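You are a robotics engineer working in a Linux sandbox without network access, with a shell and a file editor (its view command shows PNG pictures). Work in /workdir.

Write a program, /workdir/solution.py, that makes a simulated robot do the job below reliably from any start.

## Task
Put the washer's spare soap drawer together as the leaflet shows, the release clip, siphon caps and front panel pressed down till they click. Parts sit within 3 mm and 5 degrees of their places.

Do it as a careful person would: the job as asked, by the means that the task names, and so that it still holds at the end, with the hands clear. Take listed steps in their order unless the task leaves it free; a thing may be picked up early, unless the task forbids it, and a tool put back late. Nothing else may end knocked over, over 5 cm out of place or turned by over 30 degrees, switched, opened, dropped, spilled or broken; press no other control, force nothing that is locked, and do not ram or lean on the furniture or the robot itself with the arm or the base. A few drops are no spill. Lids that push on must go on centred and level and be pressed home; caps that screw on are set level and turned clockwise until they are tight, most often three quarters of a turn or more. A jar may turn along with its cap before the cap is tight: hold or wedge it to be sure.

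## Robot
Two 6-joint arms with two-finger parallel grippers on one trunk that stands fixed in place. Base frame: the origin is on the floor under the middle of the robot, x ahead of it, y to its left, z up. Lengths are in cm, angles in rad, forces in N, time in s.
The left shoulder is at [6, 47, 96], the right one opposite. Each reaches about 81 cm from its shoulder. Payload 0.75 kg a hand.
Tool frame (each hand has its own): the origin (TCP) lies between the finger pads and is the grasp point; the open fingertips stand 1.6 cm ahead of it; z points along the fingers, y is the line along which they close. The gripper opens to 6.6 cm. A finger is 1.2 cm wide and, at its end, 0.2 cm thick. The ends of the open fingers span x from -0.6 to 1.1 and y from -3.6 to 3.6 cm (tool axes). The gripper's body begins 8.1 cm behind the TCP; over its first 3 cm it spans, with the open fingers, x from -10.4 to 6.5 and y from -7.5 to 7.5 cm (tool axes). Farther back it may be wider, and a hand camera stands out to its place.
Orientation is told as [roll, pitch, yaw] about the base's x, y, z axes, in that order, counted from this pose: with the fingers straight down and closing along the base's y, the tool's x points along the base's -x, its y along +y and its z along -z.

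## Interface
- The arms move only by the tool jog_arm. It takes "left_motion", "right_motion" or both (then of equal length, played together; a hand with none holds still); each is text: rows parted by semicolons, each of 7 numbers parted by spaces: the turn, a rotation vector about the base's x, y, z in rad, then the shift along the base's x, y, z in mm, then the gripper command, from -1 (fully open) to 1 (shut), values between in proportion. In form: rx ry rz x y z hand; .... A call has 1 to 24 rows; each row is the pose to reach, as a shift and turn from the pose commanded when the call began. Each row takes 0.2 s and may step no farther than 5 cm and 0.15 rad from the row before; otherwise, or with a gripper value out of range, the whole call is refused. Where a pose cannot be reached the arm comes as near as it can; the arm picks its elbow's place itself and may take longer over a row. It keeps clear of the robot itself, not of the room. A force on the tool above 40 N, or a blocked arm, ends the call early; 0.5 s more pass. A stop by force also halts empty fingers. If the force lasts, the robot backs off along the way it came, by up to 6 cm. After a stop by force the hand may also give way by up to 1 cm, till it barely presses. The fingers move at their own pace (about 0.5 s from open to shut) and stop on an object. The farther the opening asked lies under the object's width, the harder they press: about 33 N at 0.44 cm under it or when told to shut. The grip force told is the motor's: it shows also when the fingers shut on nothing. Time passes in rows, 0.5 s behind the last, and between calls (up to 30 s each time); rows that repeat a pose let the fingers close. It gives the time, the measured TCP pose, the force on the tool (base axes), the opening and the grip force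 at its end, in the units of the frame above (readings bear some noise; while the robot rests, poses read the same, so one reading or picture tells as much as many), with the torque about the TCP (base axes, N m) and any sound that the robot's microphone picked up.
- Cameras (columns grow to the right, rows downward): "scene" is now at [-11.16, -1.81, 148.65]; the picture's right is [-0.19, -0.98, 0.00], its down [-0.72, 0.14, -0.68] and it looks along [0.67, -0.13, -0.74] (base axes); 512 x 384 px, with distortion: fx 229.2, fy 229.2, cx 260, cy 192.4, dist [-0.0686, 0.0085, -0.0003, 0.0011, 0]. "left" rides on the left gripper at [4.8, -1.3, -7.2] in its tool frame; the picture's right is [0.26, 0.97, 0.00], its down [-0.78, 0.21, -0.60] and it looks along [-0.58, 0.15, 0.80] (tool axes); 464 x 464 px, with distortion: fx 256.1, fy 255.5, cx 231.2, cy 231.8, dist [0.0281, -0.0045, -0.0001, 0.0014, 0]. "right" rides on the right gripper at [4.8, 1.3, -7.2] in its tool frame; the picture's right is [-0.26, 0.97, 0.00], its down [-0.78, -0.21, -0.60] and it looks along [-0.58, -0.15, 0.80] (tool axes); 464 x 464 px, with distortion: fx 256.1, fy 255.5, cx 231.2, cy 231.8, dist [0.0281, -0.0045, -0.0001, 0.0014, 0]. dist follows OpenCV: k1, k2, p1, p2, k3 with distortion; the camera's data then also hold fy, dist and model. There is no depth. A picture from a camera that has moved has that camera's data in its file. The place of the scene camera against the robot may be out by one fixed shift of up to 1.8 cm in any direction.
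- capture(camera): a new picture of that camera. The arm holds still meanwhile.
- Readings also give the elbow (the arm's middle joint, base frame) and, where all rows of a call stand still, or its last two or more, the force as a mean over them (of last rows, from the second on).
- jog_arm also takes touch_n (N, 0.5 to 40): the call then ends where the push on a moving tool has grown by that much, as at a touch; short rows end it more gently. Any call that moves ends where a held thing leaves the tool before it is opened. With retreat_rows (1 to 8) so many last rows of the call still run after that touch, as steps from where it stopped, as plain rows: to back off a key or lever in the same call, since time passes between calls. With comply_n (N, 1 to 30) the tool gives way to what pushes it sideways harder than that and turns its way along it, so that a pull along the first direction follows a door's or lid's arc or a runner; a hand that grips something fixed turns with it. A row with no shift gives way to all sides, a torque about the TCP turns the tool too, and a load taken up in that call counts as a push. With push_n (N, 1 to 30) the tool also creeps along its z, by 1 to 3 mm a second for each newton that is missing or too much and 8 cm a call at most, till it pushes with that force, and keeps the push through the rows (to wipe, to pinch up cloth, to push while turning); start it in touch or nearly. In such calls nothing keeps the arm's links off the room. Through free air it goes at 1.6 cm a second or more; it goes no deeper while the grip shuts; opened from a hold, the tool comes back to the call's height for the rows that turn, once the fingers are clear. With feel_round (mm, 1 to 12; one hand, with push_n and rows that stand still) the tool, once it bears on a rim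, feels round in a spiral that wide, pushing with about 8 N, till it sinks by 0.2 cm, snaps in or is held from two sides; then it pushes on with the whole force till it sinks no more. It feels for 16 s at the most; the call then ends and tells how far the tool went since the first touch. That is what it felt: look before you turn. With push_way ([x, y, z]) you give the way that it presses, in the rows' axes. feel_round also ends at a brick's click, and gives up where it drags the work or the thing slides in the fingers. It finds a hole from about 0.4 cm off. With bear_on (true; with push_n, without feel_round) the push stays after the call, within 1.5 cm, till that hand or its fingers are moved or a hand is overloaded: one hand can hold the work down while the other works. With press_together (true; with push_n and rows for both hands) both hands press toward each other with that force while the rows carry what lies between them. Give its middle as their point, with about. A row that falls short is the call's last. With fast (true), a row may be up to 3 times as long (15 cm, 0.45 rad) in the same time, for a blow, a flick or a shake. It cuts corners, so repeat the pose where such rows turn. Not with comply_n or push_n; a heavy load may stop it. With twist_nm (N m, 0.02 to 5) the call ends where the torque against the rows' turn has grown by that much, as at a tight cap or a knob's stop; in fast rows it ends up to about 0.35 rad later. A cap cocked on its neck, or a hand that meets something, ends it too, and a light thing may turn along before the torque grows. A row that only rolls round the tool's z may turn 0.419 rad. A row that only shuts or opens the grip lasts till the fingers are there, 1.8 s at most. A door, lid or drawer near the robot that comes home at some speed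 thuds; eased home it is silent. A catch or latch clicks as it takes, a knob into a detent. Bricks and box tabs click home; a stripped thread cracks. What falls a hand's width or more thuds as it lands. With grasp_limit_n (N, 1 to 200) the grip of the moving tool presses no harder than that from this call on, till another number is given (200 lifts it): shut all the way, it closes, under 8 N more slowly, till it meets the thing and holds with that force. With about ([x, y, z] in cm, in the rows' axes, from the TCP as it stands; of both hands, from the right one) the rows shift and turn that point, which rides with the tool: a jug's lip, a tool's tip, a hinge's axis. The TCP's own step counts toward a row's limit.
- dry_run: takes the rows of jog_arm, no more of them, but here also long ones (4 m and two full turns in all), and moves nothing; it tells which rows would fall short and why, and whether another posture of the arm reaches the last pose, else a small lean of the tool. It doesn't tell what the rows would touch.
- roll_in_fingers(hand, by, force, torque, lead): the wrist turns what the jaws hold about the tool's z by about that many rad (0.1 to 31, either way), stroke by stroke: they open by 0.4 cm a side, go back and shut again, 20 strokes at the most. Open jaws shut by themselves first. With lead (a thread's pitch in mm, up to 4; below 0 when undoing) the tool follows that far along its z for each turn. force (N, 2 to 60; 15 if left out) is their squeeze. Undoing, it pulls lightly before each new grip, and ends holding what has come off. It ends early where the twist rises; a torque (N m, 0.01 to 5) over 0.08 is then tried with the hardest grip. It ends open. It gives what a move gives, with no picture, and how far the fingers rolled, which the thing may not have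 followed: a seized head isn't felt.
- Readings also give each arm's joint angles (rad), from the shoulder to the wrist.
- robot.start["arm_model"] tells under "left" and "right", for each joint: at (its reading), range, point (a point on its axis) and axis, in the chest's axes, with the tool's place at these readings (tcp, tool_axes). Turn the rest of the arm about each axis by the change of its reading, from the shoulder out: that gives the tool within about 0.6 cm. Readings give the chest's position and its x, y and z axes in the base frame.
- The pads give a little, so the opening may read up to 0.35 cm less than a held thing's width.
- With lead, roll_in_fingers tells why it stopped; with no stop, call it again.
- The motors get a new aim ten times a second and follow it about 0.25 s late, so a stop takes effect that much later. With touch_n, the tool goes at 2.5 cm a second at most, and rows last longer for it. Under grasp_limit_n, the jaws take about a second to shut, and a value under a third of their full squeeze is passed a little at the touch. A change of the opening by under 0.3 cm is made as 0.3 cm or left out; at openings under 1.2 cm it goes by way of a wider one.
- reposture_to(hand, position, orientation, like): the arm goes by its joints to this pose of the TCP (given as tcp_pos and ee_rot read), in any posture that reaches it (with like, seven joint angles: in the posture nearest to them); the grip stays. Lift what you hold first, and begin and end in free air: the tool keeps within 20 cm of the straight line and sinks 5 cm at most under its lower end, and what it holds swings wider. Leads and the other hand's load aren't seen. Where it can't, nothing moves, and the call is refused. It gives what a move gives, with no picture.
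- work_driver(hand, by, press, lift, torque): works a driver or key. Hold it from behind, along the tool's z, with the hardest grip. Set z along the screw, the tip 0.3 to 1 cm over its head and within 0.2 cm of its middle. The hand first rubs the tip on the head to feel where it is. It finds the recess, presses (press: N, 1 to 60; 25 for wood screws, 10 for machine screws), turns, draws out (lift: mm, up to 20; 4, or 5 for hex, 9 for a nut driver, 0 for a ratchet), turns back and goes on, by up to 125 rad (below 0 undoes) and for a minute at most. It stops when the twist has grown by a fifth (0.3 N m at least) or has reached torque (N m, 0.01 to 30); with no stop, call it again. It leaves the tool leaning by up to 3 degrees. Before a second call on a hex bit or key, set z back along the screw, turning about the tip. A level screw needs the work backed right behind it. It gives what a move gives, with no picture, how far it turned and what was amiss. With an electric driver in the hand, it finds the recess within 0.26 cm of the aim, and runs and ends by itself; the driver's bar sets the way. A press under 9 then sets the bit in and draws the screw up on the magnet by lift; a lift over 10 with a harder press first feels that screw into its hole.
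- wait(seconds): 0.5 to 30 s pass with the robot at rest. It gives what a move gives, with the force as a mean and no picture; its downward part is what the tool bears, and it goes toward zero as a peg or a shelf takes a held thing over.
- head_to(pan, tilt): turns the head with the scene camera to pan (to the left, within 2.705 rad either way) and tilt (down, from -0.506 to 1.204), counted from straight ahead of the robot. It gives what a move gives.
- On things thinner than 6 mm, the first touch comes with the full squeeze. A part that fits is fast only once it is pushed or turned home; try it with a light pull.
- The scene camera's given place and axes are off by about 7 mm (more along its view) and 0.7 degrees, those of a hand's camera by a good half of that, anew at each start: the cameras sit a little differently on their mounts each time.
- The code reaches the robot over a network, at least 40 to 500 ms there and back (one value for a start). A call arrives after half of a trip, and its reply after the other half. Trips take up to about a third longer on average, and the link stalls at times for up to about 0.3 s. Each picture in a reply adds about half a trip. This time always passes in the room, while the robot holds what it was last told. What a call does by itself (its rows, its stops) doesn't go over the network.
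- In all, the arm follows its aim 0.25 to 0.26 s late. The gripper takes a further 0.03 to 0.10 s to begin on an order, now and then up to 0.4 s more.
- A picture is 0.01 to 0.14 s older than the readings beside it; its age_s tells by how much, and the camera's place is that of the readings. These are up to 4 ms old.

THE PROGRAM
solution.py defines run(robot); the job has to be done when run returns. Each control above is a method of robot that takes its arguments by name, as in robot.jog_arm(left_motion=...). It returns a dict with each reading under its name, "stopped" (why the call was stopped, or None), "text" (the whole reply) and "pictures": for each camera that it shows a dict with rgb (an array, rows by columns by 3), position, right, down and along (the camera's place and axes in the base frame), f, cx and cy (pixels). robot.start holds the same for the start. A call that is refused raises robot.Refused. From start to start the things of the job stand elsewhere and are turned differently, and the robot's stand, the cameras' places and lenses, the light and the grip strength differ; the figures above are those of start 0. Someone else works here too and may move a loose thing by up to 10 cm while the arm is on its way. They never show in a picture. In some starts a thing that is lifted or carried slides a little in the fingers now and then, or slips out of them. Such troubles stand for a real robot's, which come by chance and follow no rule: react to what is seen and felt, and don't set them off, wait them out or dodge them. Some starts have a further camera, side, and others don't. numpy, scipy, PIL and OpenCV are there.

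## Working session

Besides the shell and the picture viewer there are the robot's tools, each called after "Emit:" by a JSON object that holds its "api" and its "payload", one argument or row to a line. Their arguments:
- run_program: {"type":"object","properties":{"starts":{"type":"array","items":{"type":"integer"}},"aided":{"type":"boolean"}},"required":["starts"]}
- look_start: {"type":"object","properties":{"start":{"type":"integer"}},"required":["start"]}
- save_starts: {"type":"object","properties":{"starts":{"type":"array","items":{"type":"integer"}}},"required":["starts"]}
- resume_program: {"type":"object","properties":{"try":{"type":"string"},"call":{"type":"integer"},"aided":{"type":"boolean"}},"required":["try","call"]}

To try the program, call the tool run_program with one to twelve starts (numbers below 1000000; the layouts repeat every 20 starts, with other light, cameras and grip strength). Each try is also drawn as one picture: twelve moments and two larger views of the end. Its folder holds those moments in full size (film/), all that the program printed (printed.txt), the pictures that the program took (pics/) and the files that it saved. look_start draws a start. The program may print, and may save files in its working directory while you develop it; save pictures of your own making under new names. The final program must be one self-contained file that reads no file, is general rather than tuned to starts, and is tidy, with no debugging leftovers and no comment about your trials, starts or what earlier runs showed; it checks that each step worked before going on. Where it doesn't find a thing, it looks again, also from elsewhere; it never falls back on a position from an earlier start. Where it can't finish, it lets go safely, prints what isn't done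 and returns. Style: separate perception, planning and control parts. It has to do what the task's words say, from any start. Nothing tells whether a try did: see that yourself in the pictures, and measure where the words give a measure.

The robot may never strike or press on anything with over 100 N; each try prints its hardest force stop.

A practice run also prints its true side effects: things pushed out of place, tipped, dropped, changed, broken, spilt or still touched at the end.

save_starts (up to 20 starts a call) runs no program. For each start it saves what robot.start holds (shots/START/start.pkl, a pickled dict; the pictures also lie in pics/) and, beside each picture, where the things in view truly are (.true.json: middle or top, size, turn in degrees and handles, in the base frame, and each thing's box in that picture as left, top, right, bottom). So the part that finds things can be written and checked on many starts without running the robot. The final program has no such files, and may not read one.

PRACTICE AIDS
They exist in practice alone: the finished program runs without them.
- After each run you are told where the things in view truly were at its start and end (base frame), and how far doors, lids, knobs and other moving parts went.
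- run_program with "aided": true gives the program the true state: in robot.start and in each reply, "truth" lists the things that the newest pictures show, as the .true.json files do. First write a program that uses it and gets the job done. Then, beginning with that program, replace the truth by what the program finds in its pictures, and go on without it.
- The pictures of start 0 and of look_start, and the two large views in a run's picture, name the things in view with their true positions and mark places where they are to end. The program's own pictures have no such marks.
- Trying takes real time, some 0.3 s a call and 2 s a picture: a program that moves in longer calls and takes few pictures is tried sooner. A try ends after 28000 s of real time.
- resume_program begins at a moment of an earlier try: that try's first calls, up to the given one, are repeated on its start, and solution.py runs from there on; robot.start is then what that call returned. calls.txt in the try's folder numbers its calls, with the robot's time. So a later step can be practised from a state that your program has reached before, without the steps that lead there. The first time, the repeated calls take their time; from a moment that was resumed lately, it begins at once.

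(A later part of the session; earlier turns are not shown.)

```bash
cd /workdir && wc -l src/*.py && cat src/k_job.py
```

```text
    75 src/a_geometry.py
   100 src/b_shape.py
   158 src/c_parts.py
   142 src/d_view.py
    47 src/e_hand.py
   122 src/f_arm.py
   251 src/g_find.py
   184 src/h_eyes.py
   560 src/i_plan.py
   195 src/j_control.py
   446 src/k_job.py
  2280 total


# ======================================================================================
# The job
# ======================================================================================

OUTWARD = {"left": 1, "right": -1}
FIRM, GENTLE = (14, 24, 34, 44, 56), (6,)           # forces for parts that click, and for the others
SHUT = 0.08                                         # the opening that fingers with nothing between them stay under
PAST_THE_LOAD = np.array([0, -0.5, 1])              # where a camera sees past what its hand holds


class Setback(Exception):
    """A step did not go as planned; the things are looked at anew."""


class Job:
    def __init__(self, robot):
        self.link, self.world = Link(robot), World()
        self.arms = {side: Arm(self.link, side, ArmModel(side, GIVEN_MOUNT[side])) for side in SIDES}
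        self.eyes = Eyes(self.link, self.arms, self.world)
        self.busy = set(SIDES)              # the arms that are not parked
        self.arm = self.arms["left"]        # the arm that moved last
        self.load = self.grip = None        # the part in its hand, and the grasp that it has on it
        self.taken = None                   # the hold with which that part was taken
        self.shunned = []                   # the sides and grasps that have failed

    @property
    def held(self):
        """The load's pose in the tool's frame."""
        return inverse(self.grip.pose)

    # ---- getting about

    def outline(self, arm):
        """Points on a hand and on what it holds, in the tool's frame."""
        points = hand_points(round(max(arm.opening, arm.asked_opening), 1))
        return np.concatenate([points, carry(self.held, self.load.kind.skin)]) if self.load else points

    def travel(self, arm, goal, parking=False):
        """Takes a hand, with what it holds, over everything to the goal's joint angles."""
        if not parking:
            for side in self.busy - {arm.side}:
                self.park(self.arms[side])
            self.busy.add(arm.side)
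        self.arm = arm
        path = arched_path(self.world, arm.model, arm.angles, goal, self.outline(arm), [self.load])
        if path is None:
            raise Setback("there is no free way")
        arm.follow(path, 2.5 if self.load else 3.5)
        if arm.adrift:
            arm.anchor(goal)

    def park(self, arm):
        self.travel(arm, joint_angles(arm.side, frame((26, 38 * OUTWARD[arm.side], 103), FINGERS_DOWN)), parking=True)
        self.busy.discard(arm.side)

    def lift(self, least=HOVER):
        """Takes the hand straight up till it is clear."""
        height = self.world.lift_needed(carry(self.arm.pose, self.outline(self.arm)), [self.load], least)
        if height:
            self.arm.rise(height)

    def look(self):
        view = self.eyes.look(self.arm)
        if self.load:
            self.load.pose = view.tool @ self.held
        return view

    def look_at(self, target, distance, unlike=(), arms=None, **options):
        """A view of the target from the first arm that can give one, in a list; else an empty list."""
        nearest = sorted(self.arms.values(), key=lambda arm: np.linalg.norm(target - SHOULDER[arm.side]) - 10 * (arm is self.arm))
        for arm in [self.arm] if self.load else arms or nearest:
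            points = self.outline(arm) if self.load else hand_points(WIDEST)
            goal = choose_viewpoint(self.world.without([self.load]), arm.model, points, np.array(target, float), distance,
                                    arm.angles, [view.pose for view in unlike], PAST_THE_LOAD if self.load else Z, **options)
            if goal is not None:
                arm.asked_opening = 0 if self.load else WIDEST
                with contextlib.suppress(Setback, Stopped):
                    self.travel(arm, goal)
                    return [self.look()]
        return []

    # ---- finding things

    def survey(self):
        """Each hand looks at the body and round it from several sides."""
        world, views = self.world, []
        for side, arm in self.arms.items():
            own, out = [], OUTWARD[side]
            for x, y in ((46, 5 + 4 * out), (42, 20 * out), (50, -5 * out), (32, 0), (52, 28 * out)):
                if world.body.pose is None:
                    for view in self.look_at((x, y, world.table), 32, own, [arm]):
                        self.eyes.note_body(view)
                        own.append(view)
            if world.body.pose is None:
                raise Setback("the drawer's body is not to be seen")
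            for number, (x, y, distance) in enumerate(((-4, 3, 30), (-14, 14, 26), (2, 16, 26), (-14, 2, 26), (0, 0, 22),
                                                       (-4, 8, 24), (-6, 0, 26), (-4, 6, 28), (-6, 4, 24), (-3, 3, 26))):
                if number < 6 or sum(sighting[0] == side for sighting in self.eyes.sightings) < 6:
                    for view in self.look_at(world.body.middle + (x, y * out, 0), distance, own, [arm]):
                        self.eyes.note_body(view)
                        own.append(view)
            views += own
        self.eyes.calibrate(views)
        self.eyes.find_parts(views, remap=True)
        self.search_parts(12, views, remap=True)

    def search_body(self):
        world, views = self.world, []
        for x, y, distance in ((-3, 0, 27), (0, 0, 32), (-4, 9, 28), (-4, -9, 28), (-12, 0, 28), (3, 0, 24)):
            if world.body_in_doubt:
                for view in self.look_at(world.body.middle + (x, y, 0), distance, views):
                    self.eyes.find_body(view)
                    views.append(view)
                    TRACE("body search", world.body_in_doubt, world.body.pose[:3, 3])
        if world.body_in_doubt:
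            raise Setback("the drawer's body is not to be seen")

    def search_parts(self, looks, views=(), remap=False):
        """Looks, each time where least has been seen, till all parts are found."""
        world, views = self.world, list(views)
        for _ in range(looks):
            missing = [part for part in world.parts if part.pose is None]
            if not missing:
                return
            spot = least_seen(world, views, missing[0].last_seen)
            TRACE("search", [part.name for part in missing], spot)
            views += self.look_at(spot, 22, views[-2:], elevations=(1.15, 1.4)) or self.look_at(spot, 26, views[-2:])
            if len(views) > 2:
                self.eyes.find_parts(views, remap)

    # ---- taking and placing

    def hover(self, thing, hold):
        """Goes above a hold, and makes sure that the thing stands as it was planned with."""
        arm, world = self.arms[hold.side], self.world
        arm.asked_opening = hold.opening
        self.travel(arm, arm.reach(shifted(hold.tool, HOVER * Z)))
        view = self.look()
        there = thing is world.body or self.eyes.confirm(thing, view)
        self.eyes.review(view, thing)
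        if thing is world.body:
            self.eyes.track_body(view)
        if not there:
            thing.lose()
            raise Setback(f"the {thing.name} is no longer there")
        shift, angle = thing.kind.gap(thing.pose, hold.pose)
        if shift > 0.6 or angle > 0.15 or world.body_in_doubt:
            raise Setback(f"things stand otherwise at the {thing.name}")

    def close_on(self, thing, hold):
        """From above a hold, goes down and shuts the fingers on a thing. Returns whether they hold something."""
        arm = self.arm
        thing.pose = thing.pose @ hold.twin
        tool = thing.pose @ hold.grasp.pose
        arm.settle(shifted(tool, HOVER * Z), Gauge(PINCH, (0.15, 0.15, 0.4)))
        miss = arm.lower(tool, PINCH)
        if miss[2] < 0.5:
            arm.set_opening(0)
        TRACE("  grasp", miss, "opening", arm.opening, hold.grasp.width)
        return miss[2] < 0.5 and arm.opening > SHUT

    def pick(self, part, hold):
        self.hover(part, hold)
        if self.close_on(part, hold) and abs(self.arm.opening - hold.grasp.width + 0.1) < 0.35:
            view = self.look()
            fit = self.eyes.refit(part, view, part.pose)[1]
            TRACE("  taken", round(fit.share, 2), carry(fit.pose - part.pose, part.kind.shape.middle))
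            if fit.share > 0.25:
                self.load, self.grip, self.taken = part, Grasp(inverse(fit.pose) @ view.tool, hold.grasp.width), hold
                part.views = []
                return self.lift()
        self.shunned.append((hold.side, hold.grasp))
        self.let_go(hold.opening)
        part.lose()
        raise Setback(f"the {part.name} is not in the fingers")

    def let_go(self, opening, rise=HOVER):
        self.load = None
        self.arm.set_opening(opening)
        self.lift(rise)

    def look_at_load(self):
        """A view in which the load's pose in the fingers has been found anew."""
        view, part = self.look(), self.load
        held = self.eyes.track_held(part, view, self.held)
        if held is None or self.arm.opening < self.grip.width - 0.5:
            raise Setback(f"the {part.name} is not seen in the fingers")
        self.grip, part.pose = Grasp(inverse(held), self.grip.width), view.tool @ held
        return view

    def set_down(self, hold):
        arm, part = self.arm, self.load

        def tool(height):
            return shifted(hold.pose @ hold.twin, height * Z) @ self.grip.pose

        self.travel(arm, arm.reach(tool(HOVER)))
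        self.eyes.review(self.look_at_load(), part)
        middle = carry(self.held, part.kind.shape.middle)
        arm.settle(tool(1.2), Gauge(middle, (0.25, 0.25, 0.4)))
        miss = arm.lower(tool(-0.1), middle)
        TRACE("  down", miss)
        arm.relax()
        part.pose = part.kind.rested(arm.pose @ self.held, self.world.table)
        self.let_go(hold.opening)

    def insert(self, seat, hold):
        """Lines the load up over its seat by eye, lowers it and presses it home."""
        arm, part, world = self.arm, self.load, self.world

        def tool(offset):
            return world.home(seat) @ frame(offset) @ hold.twin @ self.grip.pose

        def gauge():
            return Gauge(carry(self.held, part.kind.ends), seat.play, world.body.pose[:3, :3])

        def look():
            if not self.eyes.track_body(self.look_at_load()):
                raise Setback("the drawer's body is no longer there")
            TRACE("  miss", (inverse(world.home(seat)) @ part.pose)[:3, 3], np.degrees(turn_of(inverse(world.home(seat)) @ part.pose @ inverse(hold.twin))))

        self.travel(arm, arm.reach(tool((seat.guided + 2.5) * Z)))
        look()
        clicks = self.link.clicks
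        for aside in np.outer((1, 1, 1.8, 0.3), seat.aside):
            for _ in range(4):
                mouth = aside + (seat.guided + 0.45) * Z
                arm.settle(tool(mouth), gauge())
                look()
                if gauge().misfit(arm.pose, tool(mouth)) < 1.4:
                    break
            hold = Hold(arm.side, self.grip, world.home(seat), hold.twin)
            if np.isinf(room_at_seat(world.clearance_without(part), world.table, hold, seat, margin=0.03)):
                raise Setback(f"the {part.name} sits askew in the fingers")
            arm.lower(tool(aside + (hold.drop + 0.15) * Z), self.held[:3, 3])
            arm.relax()
            look()
            height = (part.pose - world.home(seat))[2, 3]
            if height < hold.drop + 0.5:
                break
            TRACE("  blocked")
            arm.rise(seat.guided + 1 - height)
        else:
            raise Setback(f"the {part.name} does not go in")
        part.clicked = self.link.clicks > clicks
        if not hold.drop and not part.clicked:
            part.clicked = arm.press(self.held[:3, 3], FIRM if part.kind.clicks else GENTLE)
        part.seat, part.pose = seat, world.home(seat)
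        TRACE("  clicked", part.clicked, "drop", hold.drop)
        self.let_go(self.grip.loose, max(HOVER, seat.guided + 1 - hold.drop))

    def move(self, part, holds, seat=None):
        """Carries out the first two holds of a chain."""
        TRACE(part.name, [(hold.side[0], round(57.3 * tilt(hold.tool)), hold.grasp.width) for hold in holds], "t", self.link.reply["time_s"])
        self.pick(part, holds[0])
        if seat and len(holds) == 2:
            self.insert(seat, holds[1])
        else:
            self.set_down(holds[1])

    # ---- making room

    def put_aside(self, part, keep_out):
        holds, _ = Transfer(self.world, self.eyes.models, part, keep_out=keep_out, shunned=self.shunned).plan()
        if not holds:
            raise Setback(f"there is no room for the {part.name}")
        self.move(part, holds)

    def slide(self, slide):
        """Clears the way, or if it is clear draws a thing over the table."""
        world, thing = self.world, slide.thing
        TRACE("slide", thing.name, (slide.poses[-1] - slide.poses[0])[:2, 3], np.degrees(gap(slide.poses[-1], slide.poses[0])[1]).round())
        if slide.blockers:
            return self.put_aside(slide.blockers[0], slide.distance)
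        self.hover(thing, slide.hold)
        arm = self.arm
        try:
            if self.close_on(thing, slide.hold):
                grasp = inverse(thing.pose) @ arm.pose
                arm.follow([arm.reach(pose @ grasp) for pose in slide.poses], 0.8)
                arm.relax()
                world.move(thing, thing.kind.rested(arm.pose @ inverse(grasp), world.table))
        finally:
            world.doubt(thing)
            self.let_go(slide.hold.opening)

    def make_room(self, part):
        """For a part that the hands do not get at: moves what hinders them, or the part itself."""
        world, models = self.world, self.eyes.models
        hand, slide = room_wanted(world, models, part), None
        if hand is not None:
            for other in world.loose:
                if other is not part and other.kind.shape.clearance(carry(inverse(other.pose), hand), 2) < 1:
                    return self.put_aside(other, lambda points: np.linalg.norm(points - part.middle[:2], axis=-1) - 9)
            if world.clearance(hand, [part]) < 1:
                slide = plan_slide(world, models, hand)
        slide = slide or plan_drag(world, models, part)
        if not slide:
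            part.lose()
            raise Setback(f"no hand gets at the {part.name}")
        self.slide(slide)

    # ---- checking

    def seen_at_home(self, part, views):
        """Whether the views show a part at home; None if they do not show it in its seat at all."""
        found = self.eyes.seating(part, views) if views else None
        if found is None:
            return None
        shift, angle = part.kind.gap(found, frame())
        TRACE("  seating", part.name, found[:3, 3], round(np.degrees(angle), 1))
        part.at_home = shift < 0.25 and angle < 0.06
        part.pose = self.world.home(part.seat) @ (frame() if part.at_home else found)
        return part.at_home

    def check_seating(self, part):
        """Whether a part sits at home, seen from where the hand is and then from elsewhere."""
        world, views = self.world, []
        for attempt in range(3):
            target = carry(world.home(part.seat), part.kind.shape.middle + 2 * Z)
            new = self.look_at(target, 17, views, elevations=(0.7, 0.95), without=[part, world.body]) if attempt else [self.look()]
            views += [view for view in new if self.eyes.track_body(view)]
            at_home = self.seen_at_home(part, views)
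            if at_home:
                return True
        if world.body_in_doubt:
            raise Setback("the drawer's body is no longer there")
        if at_home is None and not part.clicked:
            part.lose()
            raise Setback(f"the {part.name} is not in its seat")
        return False

    def press_home(self, part):
        """Presses a part down with the shut fingers."""
        world = self.world
        choice = choose_press(world, self.eyes.models, part)
        if choice is None:
            return
        arm, before = self.arms[choice[0]], world.body.pose
        arm.asked_opening = 0
        self.travel(arm, arm.reach(shifted(choice[1], HOVER * Z)))
        if not self.eyes.track_body(self.look()):
            raise Setback("the drawer's body is no longer there")
        tool = world.body.pose @ inverse(before) @ choice[1]
        arm.settle(shifted(tool, 1.2 * Z), Gauge(TIP, (0.08, 0.08, 0.3)))
        miss = arm.lower(shifted(tool, -(part.pose - world.home(part.seat))[2, 3] * Z), TIP)
        part.clicked |= arm.press(TIP, FIRM if part.kind.clicks else GENTLE)
        TRACE("  fingertip", miss, "clicked", part.clicked)
        self.lift()

    def secure(self, part):
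        """Sees to it that a part in its seat is home. One that stays high is to be put in anew."""
        for presses_left in (2, 1, 0):
            seated = self.check_seating(part)
            if (seated and (part.clicked or not part.kind.clicks)) or ((seated or part.clicked) and not presses_left):
                return
            if presses_left:
                self.press_home(part)
        part.seat, part.at_home = None, False
        raise Setback(f"the {part.name} stays above its seat")

    def inspect(self):
        """Looks the whole drawer over. Returns the seats whose parts are not seen at home."""
        world, views = self.world, []
        for target in ((0, -7, 5), (3, -3, 5), (-2, 4, 3)):
            new = self.look_at(carry(world.body.pose, target), 22, views, elevations=(0.95, 1.2), without=world.drawer)
            views += [view for view in new if self.eyes.track_body(view)]
        return [seat for seat in SEATS if not self.seen_at_home(world.occupant(seat), views)]

    # ---- the leaflet's steps

    def recover(self):
        """Gets the hand clear and empty after a setback."""
        arm, part = self.arm, self.load
        if part and arm.opening < max(self.grip.width - 0.5, SHUT):
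            part.pose, self.load = arm.pose @ self.held, None
            part.lose()
        self.lift(0)
        with contextlib.suppress(Setback):
            self.search_body()
        if self.load:
            part.pose = arm.pose @ self.held
            holds, _ = Transfer(self.world, self.eyes.models, part, grip=(arm.side, self.grip)).plan()
            self.set_down(holds[1] if holds else self.taken)

    def advance(self, seat):
        """Does the next thing towards filling a seat."""
        world = self.world
        self.search_body()
        self.search_parts(4 if any(part.kind is seat.kind for part in world.loose) else 12)
        slide = plan_slide(world, self.eyes.models)
        if slide:
            return self.slide(slide)
        plans = [(part, *Transfer(world, self.eyes.models, part, seat, shunned=self.shunned).plan())
                 for part in world.loose if part.kind is seat.kind]
        if not plans:
            raise Setback(f"no {seat.name} is to be seen")
        part, holds, _ = min(plans, key=lambda plan: plan[2])
        if holds:
            self.move(part, holds, seat)
        else:
            self.make_room(part)

    def fill(self, seat):
        """Works at one of the leaflet's steps till its part is home."""
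        setbacks, shaken = 0, False
        for _ in range(20):
            try:
                if shaken:
                    self.recover()
                    shaken = False
                if self.world.occupant(seat):
                    return self.secure(self.world.occupant(seat))
                self.advance(seat)
            except (Setback, Stopped) as trouble:
                print(f"{seat.name}: {trouble}")
                setbacks, shaken = setbacks + 1, True
                if setbacks > 6:
                    break
        raise Setback(f"the {seat.name} could not be put in")

    def withdraw(self):
        """Puts down what is still held, and takes both hands away."""
        with contextlib.suppress(Setback, Stopped):
            if self.load:
                self.recover()
        for arm in sorted(self.arms.values(), key=lambda arm: arm is not self.arm):
            with contextlib.suppress(Setback, Stopped):
                self.park(arm)


def run(robot):
    job, to_do = Job(robot), list(SEATS)
    try:
        job.survey()
        for last_round in (False, True):
            while to_do:
                job.fill(to_do[0])
                to_do.pop(0)
            if not last_round:
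                to_do = job.inspect()
    except (Setback, Stopped) as trouble:
        print(f"Stopping: {trouble}. Not done: {', '.join(seat.name for seat in to_do)}.")
    job.withdraw()
```

```bash
cd /workdir && cat src/c_parts.py
```

```text
# ======================================================================================
# The kit. Each part's frame stands on its underside; x is to the drawer's right, y to its rear
# ======================================================================================

QUARTER = np.pi / 2
BOTH = (-1, 1)


class Kind:
    """A sort of part.
    twins: how many even turns about z leave it the same;
    rests: the turns that lay it on each face it can rest on, upright first;
    pinches: where the fingers may take it, as (point, closing axis, width, cost);
    presses: where it may be pressed home from above;
    core: what it rests on, if not its whole shape;
    telling: the side from which its edges tell most, if there is one."""

    def __init__(self, colour, shape, twins, rests, pinches, presses=(), clicks=False, core=None, telling=0 * X):
        self.colour, self.shape, self.pinches, self.clicks = colour, shape, pinches, clicks
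        self.presses, self.core, self.telling = np.array(presses, float), (core or shape).points, telling
        self.twins = np.array([turn(Z * 2 * np.pi * k / twins) for k in range(twins)])
        self.rests = [self.laid(turn(rest)) for rest in rests]
        self.skin = box_skin(shape.span, 0.8)
        self.ends = np.outer(BOTH, 0.6 * max(np.diag(shape.span[:, 1])[:2], key=sum))

    def laid(self, pose):
        """The part turned like this, resting on z = 0 with its middle above the origin."""
        x, y, _ = carry(pose, self.shape.middle)
        return shifted(pose, (-x, -y, -carry(pose, self.core)[:, 2].min()))

    def rested(self, pose, table):
        """The pose in which the part comes to rest when it is let go just above the table."""
        ups = [twin[:3, :3] @ rest[2, :3] for rest in self.rests for twin in self.twins]
        up = pose[:3, :3] @ max(ups, key=lambda up: up @ pose[2, :3])
        level = turn(unit(np.cross(up, Z)) * np.arccos(min(1, up[2]))) @ pose
        return shifted(self.laid(level), (*carry(pose, self.shape.middle)[:2], table))

    def stands_round(self, pose):
        """Whether turning the part on the spot makes no difference."""
        return len(self.twins) > 2 and abs(pose[2, 2]) > 0.9

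    def look_alikes(self, pose):
        """The other resting poses in which the part takes up about the same room."""
        about = turn(Z * heading(max(pose[:3, :2].T, key=lambda axis: -abs(axis[2]))))
        about[:3, 3] = (*carry(pose, self.shape.middle)[:2], carry(pose, self.core)[:, 2].min())
        size = np.ptp(carry(inverse(about) @ pose, self.shape.points), axis=0)
        found = [pose]
        for rest, quarters in itertools.product(self.rests, range(4)):
            laid = turn(Z * quarters * QUARTER) @ rest
            if np.abs(np.ptp(carry(laid, self.shape.points), axis=0) - size).max() < 0.7 and not any(
                    self.gap(about @ laid, other)[1] < 0.5 for other in found):
                found.append(about @ laid)
        return found[1:]

    def gap(self, a, b):
        """How far the part's middle is shifted and the part is turned between two poses."""
        angle = min(gap(a @ twin, b)[1] for twin in self.twins)
        if len(self.twins) > 2:
            angle = np.arccos(np.clip(a[:3, 2] @ b[:3, 2], -1, 1))
        return np.linalg.norm(carry(a - b, self.shape.middle)), angle


def rectangle(x, y, z):
    corners = [(x, y, z), (-x, y, z), (-x, -y, z), (x, -y, z)]
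    return list(zip(corners, corners[1:] + corners[:1]))


def make_body():
    lanes = ((-8.5, -8.2), (-1.2, -0.9), (3.5, 3.8), (8.2, 8.5))
    boxes = [(-8.5, 8.5, -9.65, -9.35, 0, 4.8), (-8.5, 8.5, -9.35, 10.35, 0, 0.4), (-8.2, -1.2, 10.05, 10.35, 0, 1.22),
             (-0.9, 3.5, -0.23, 0.07, 0, 3.6), (3.8, 8.2, -2.63, -2.33, 0, 3.6),
             (0.1, 2.5, 4.75, 7.95, 0, 2.6), (0.91, 1.69, 5.45, 7.25, 2.6, 3.4)]
    boxes += [(*lane, -9.35, 10.35, 0, 3.58) for lane in lanes]
    boxes += [(x, x + 0.4, y, y + 0.3, 0, 3.5) for x in (-8.2, -1.6) for y in (2.2, 4.2)]
    boxes += [(x, x + 4.4, y, y + 0.42, 0, 1.0) for x, y in ((-0.9, -8.45), (3.8, -8.45), (-0.9, -1.24), (3.8, -3.64))]
    for x in (-5.5, 5.5):
        boxes += [(x - 0.62, x + 0.62, -10.35, -10.05, 0, 4.05), (x - 0.42, x + 0.42, -10.35, -10.17, 4.05, 4.7),
                  (x - 0.18, x + 0.18, -10.05, -9.65, 0, 4.1)]
    marks = [((x, -5.65, 0.4), (x, -4.05, 0.4)) for x in (-5.245, -4.9, -4.56, -4.215)]
    shape = Shape(boxes, rings=[(1.3, -2.43, 0.48, 0.4), (6.0, -4.83, 0.48, 0.4)], lines=marks, pale_tops=True)
    pinches = [((np.mean(lane), y, 2.7), X, 0.3, 0.1 * np.hypot(np.mean(lane), y))
               for lane in lanes for y in (-6.5, -3.5, 0.8, 8.5)]
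    pinches += [((x, -9.5, 4.0), Y, 0.3, 1.0) for x in (-3, 1.3)]
    return Kind("pale", shape, 1, [0 * X], pinches)


def make_gate():
    boxes = [(-3.13, 3.13, -0.15, 0.15, 0, 4.15), (-1.57, 1.57, -0.69, 0.69, 4.2, 5.5)]
    boxes += [(side * 3.13, side * 3.45, -0.79, 0.79, 0, 4.15) for side in BOTH]
    pinches = [((0, 0, 4.85), Y, 1.4, 0), ((0, 0, 4.85), X, 3.2, 0.2), ((0, 0.3, 4.85), X, 3.2, 1.5), ((0, -0.3, 4.85), X, 3.2, 1.5)]
    pinches += [((x, 0, z), Y, 0.3, 2.0) for x, z in ((0, 0.9), (-2.0, 2.0), (2.0, 2.0))]
    return Kind("orange", Shape(boxes, step=0.15), 2, [0 * X, QUARTER * X, QUARTER * Y, np.pi * X], pinches, [(0, 0, 5.6)])


def make_clip():
    pinches = [((0, 0, 1.4), X, 2.4, 0), ((0, 0, 1.4), Y, 3.2, 0.2), ((0, 0, 1.9), X, 2.4, 0.7), ((0, 0, 1.9), Y, 3.2, 0.9),
               ((0, 0, 1.1), Z, 2.2, 0.5), ((0, 0, 0.8), X, 2.4, 2.0), ((0, 0, 0.8), Y, 3.2, 2.0)]
    ribs = [((-0.8, y + side * 0.08, 2.22), (0.8, y + side * 0.08, 2.22)) for y in (-0.9, -0.3, 0.3, 0.9) for side in BOTH]
    socket, seam = rectangle(0.45, 0.95, 0), rectangle(1.18, 1.58, 1.03)
    shape = Shape([(-1.18, 1.18, -1.58, 1.58, 0, 2.2)], lines=ribs + socket + seam, step=0.1)
    return Kind("red", shape, 2, [0 * X, QUARTER * X, QUARTER * Y, np.pi * X], pinches, [(0, 0, 2.2)], clicks=True)


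def make_insert(colour, half, tube):
    boxes = [(-2.15, 2.15, -half, half, 0, 0.3)]
    boxes += [(side * 1.84, side * 2.15, -half, half, 0, 3.8) for side in BOTH]
    boxes += [(-1.84, 1.84, side * (half - 0.31), side * half, 0, 3.8) for side in BOTH]
    shape = Shape(boxes, [(0, tube, 0.42, 0.1, 3.2)], [(0, tube, 0.2, 3.2)], step=0.15)
    pinches = [((0, y, 3.1), X, 4.3, 0.1 * abs(y)) for y in (0, 2 - half, half - 2)]
    pinches += [((0, side * (half - 0.15), 3.0), Y, 0.3, 0.8) for side in BOTH]
    pinches += [((0, 0, 1.9), X, 4.3, 0.5)] + [((side * 1.5, 0, 1.9), Z, 3.8, 1.0) for side in BOTH]
    rests = [0 * X, np.pi * X] + [side * QUARTER * axis for side in BOTH for axis in (X, Y)]
    presses = [(0, side * (half - 0.15), 3.8) for side in BOTH] + [(side * 2.0, 0, 3.8) for side in BOTH]
    return Kind(colour, shape, 1, rests, pinches, presses)


def make_cap():
    tube, collar = (0, 0, 0.91, 0, 4.8), (0, 0, 1.15, 2.04, 2.2)
    shape = Shape(rods=[tube, collar], rings=[(0, 0, 0.58, 0)], step=0.12)
    pinches = [((0, 0, 3.9), X, 1.8, 0), ((0, 0, 3.1), X, 1.8, 0.3), ((0, 0, 0.9), X, 1.8, 2.0)]
    return Kind("pale", shape, 24, [0 * X, QUARTER * X, np.pi * X], pinches, [(0, 0, 4.8)],
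                clicks=True, core=Shape(rods=[tube]))


def make_panel():
    boxes = [(-9.45, 9.45, -0.87, 0.5, 0, 7.15), (-5.5, 5.5, -1.2, -0.87, 1.6, 3.2)]
    for x, side in itertools.product((-5.5, 5.5), BOTH):
        boxes += [(x + side * 0.23, x + side * 0.97, 0.93, 1.2, 0, 4.55), (x + side * 0.69, x + side * 0.97, 0.5, 0.93, 0, 4.55)]
    pinches = [((x, -0.19, 6.2), Y, 1.4, 0.15 * abs(x)) for x in (0, -3, 3)]
    pinches += [((x, 1.32, 3.3), X, 1.95, 1.0) for x in (-5.5, 5.5)]
    return Kind("pale", Shape(boxes), 1, [0 * X, np.radians(95) * X], pinches,
                [(x, -0.19, 7.15) for x in (0, -5.5, 5.5)], clicks=True, telling=Y)


BODY, GATE, CLIP, CAP, PANEL = make_body(), make_gate(), make_clip(), make_cap(), make_panel()
SOFTENER, BLEACH = make_insert("blue", 4.5, 2.35), make_insert("green", 3.3, 1.16)


class Seat:
    """A part's place in the body. guided and entered: how far above it the part first meets
    its guides, and is surely in all of them; aside and play: where the middle of their mouth
    lies, and by how much it may be missed."""

    def __init__(self, name, kind, place, guided, entered, aside=0 * X, play=(0.07, 0.07, 0.3)):
        self.name, self.kind, self.pose = name, kind, frame(place)
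        self.guided, self.entered, self.aside, self.play = guided, entered, aside, play


# The leaflet's steps, in its order.
SEATS = [Seat("detergent gate", GATE, (-4.7, 3.35, 0.4), 3.2, 2.3),
         Seat("release clip", CLIP, (1.3, 6.35, 2.6), 0.9, 0.6),
         Seat("softener insert", SOFTENER, (1.3, -4.8, 1.0), 3.8, 2.2),
         Seat("bleach insert", BLEACH, (6.0, -6.0, 1.0), 3.8, 2.2),
         Seat("softener's siphon cap", CAP, (1.3, -2.45, 1.6), 2.6, 1.7),
         Seat("bleach's siphon cap", CAP, (6.0, -4.84, 1.6), 2.6, 1.7),
         Seat("front panel", PANEL, (0, -10.9, 0), 4.8, 3.4, aside=-0.08 * Y, play=(0.15, 0.055, 0.3))]
```

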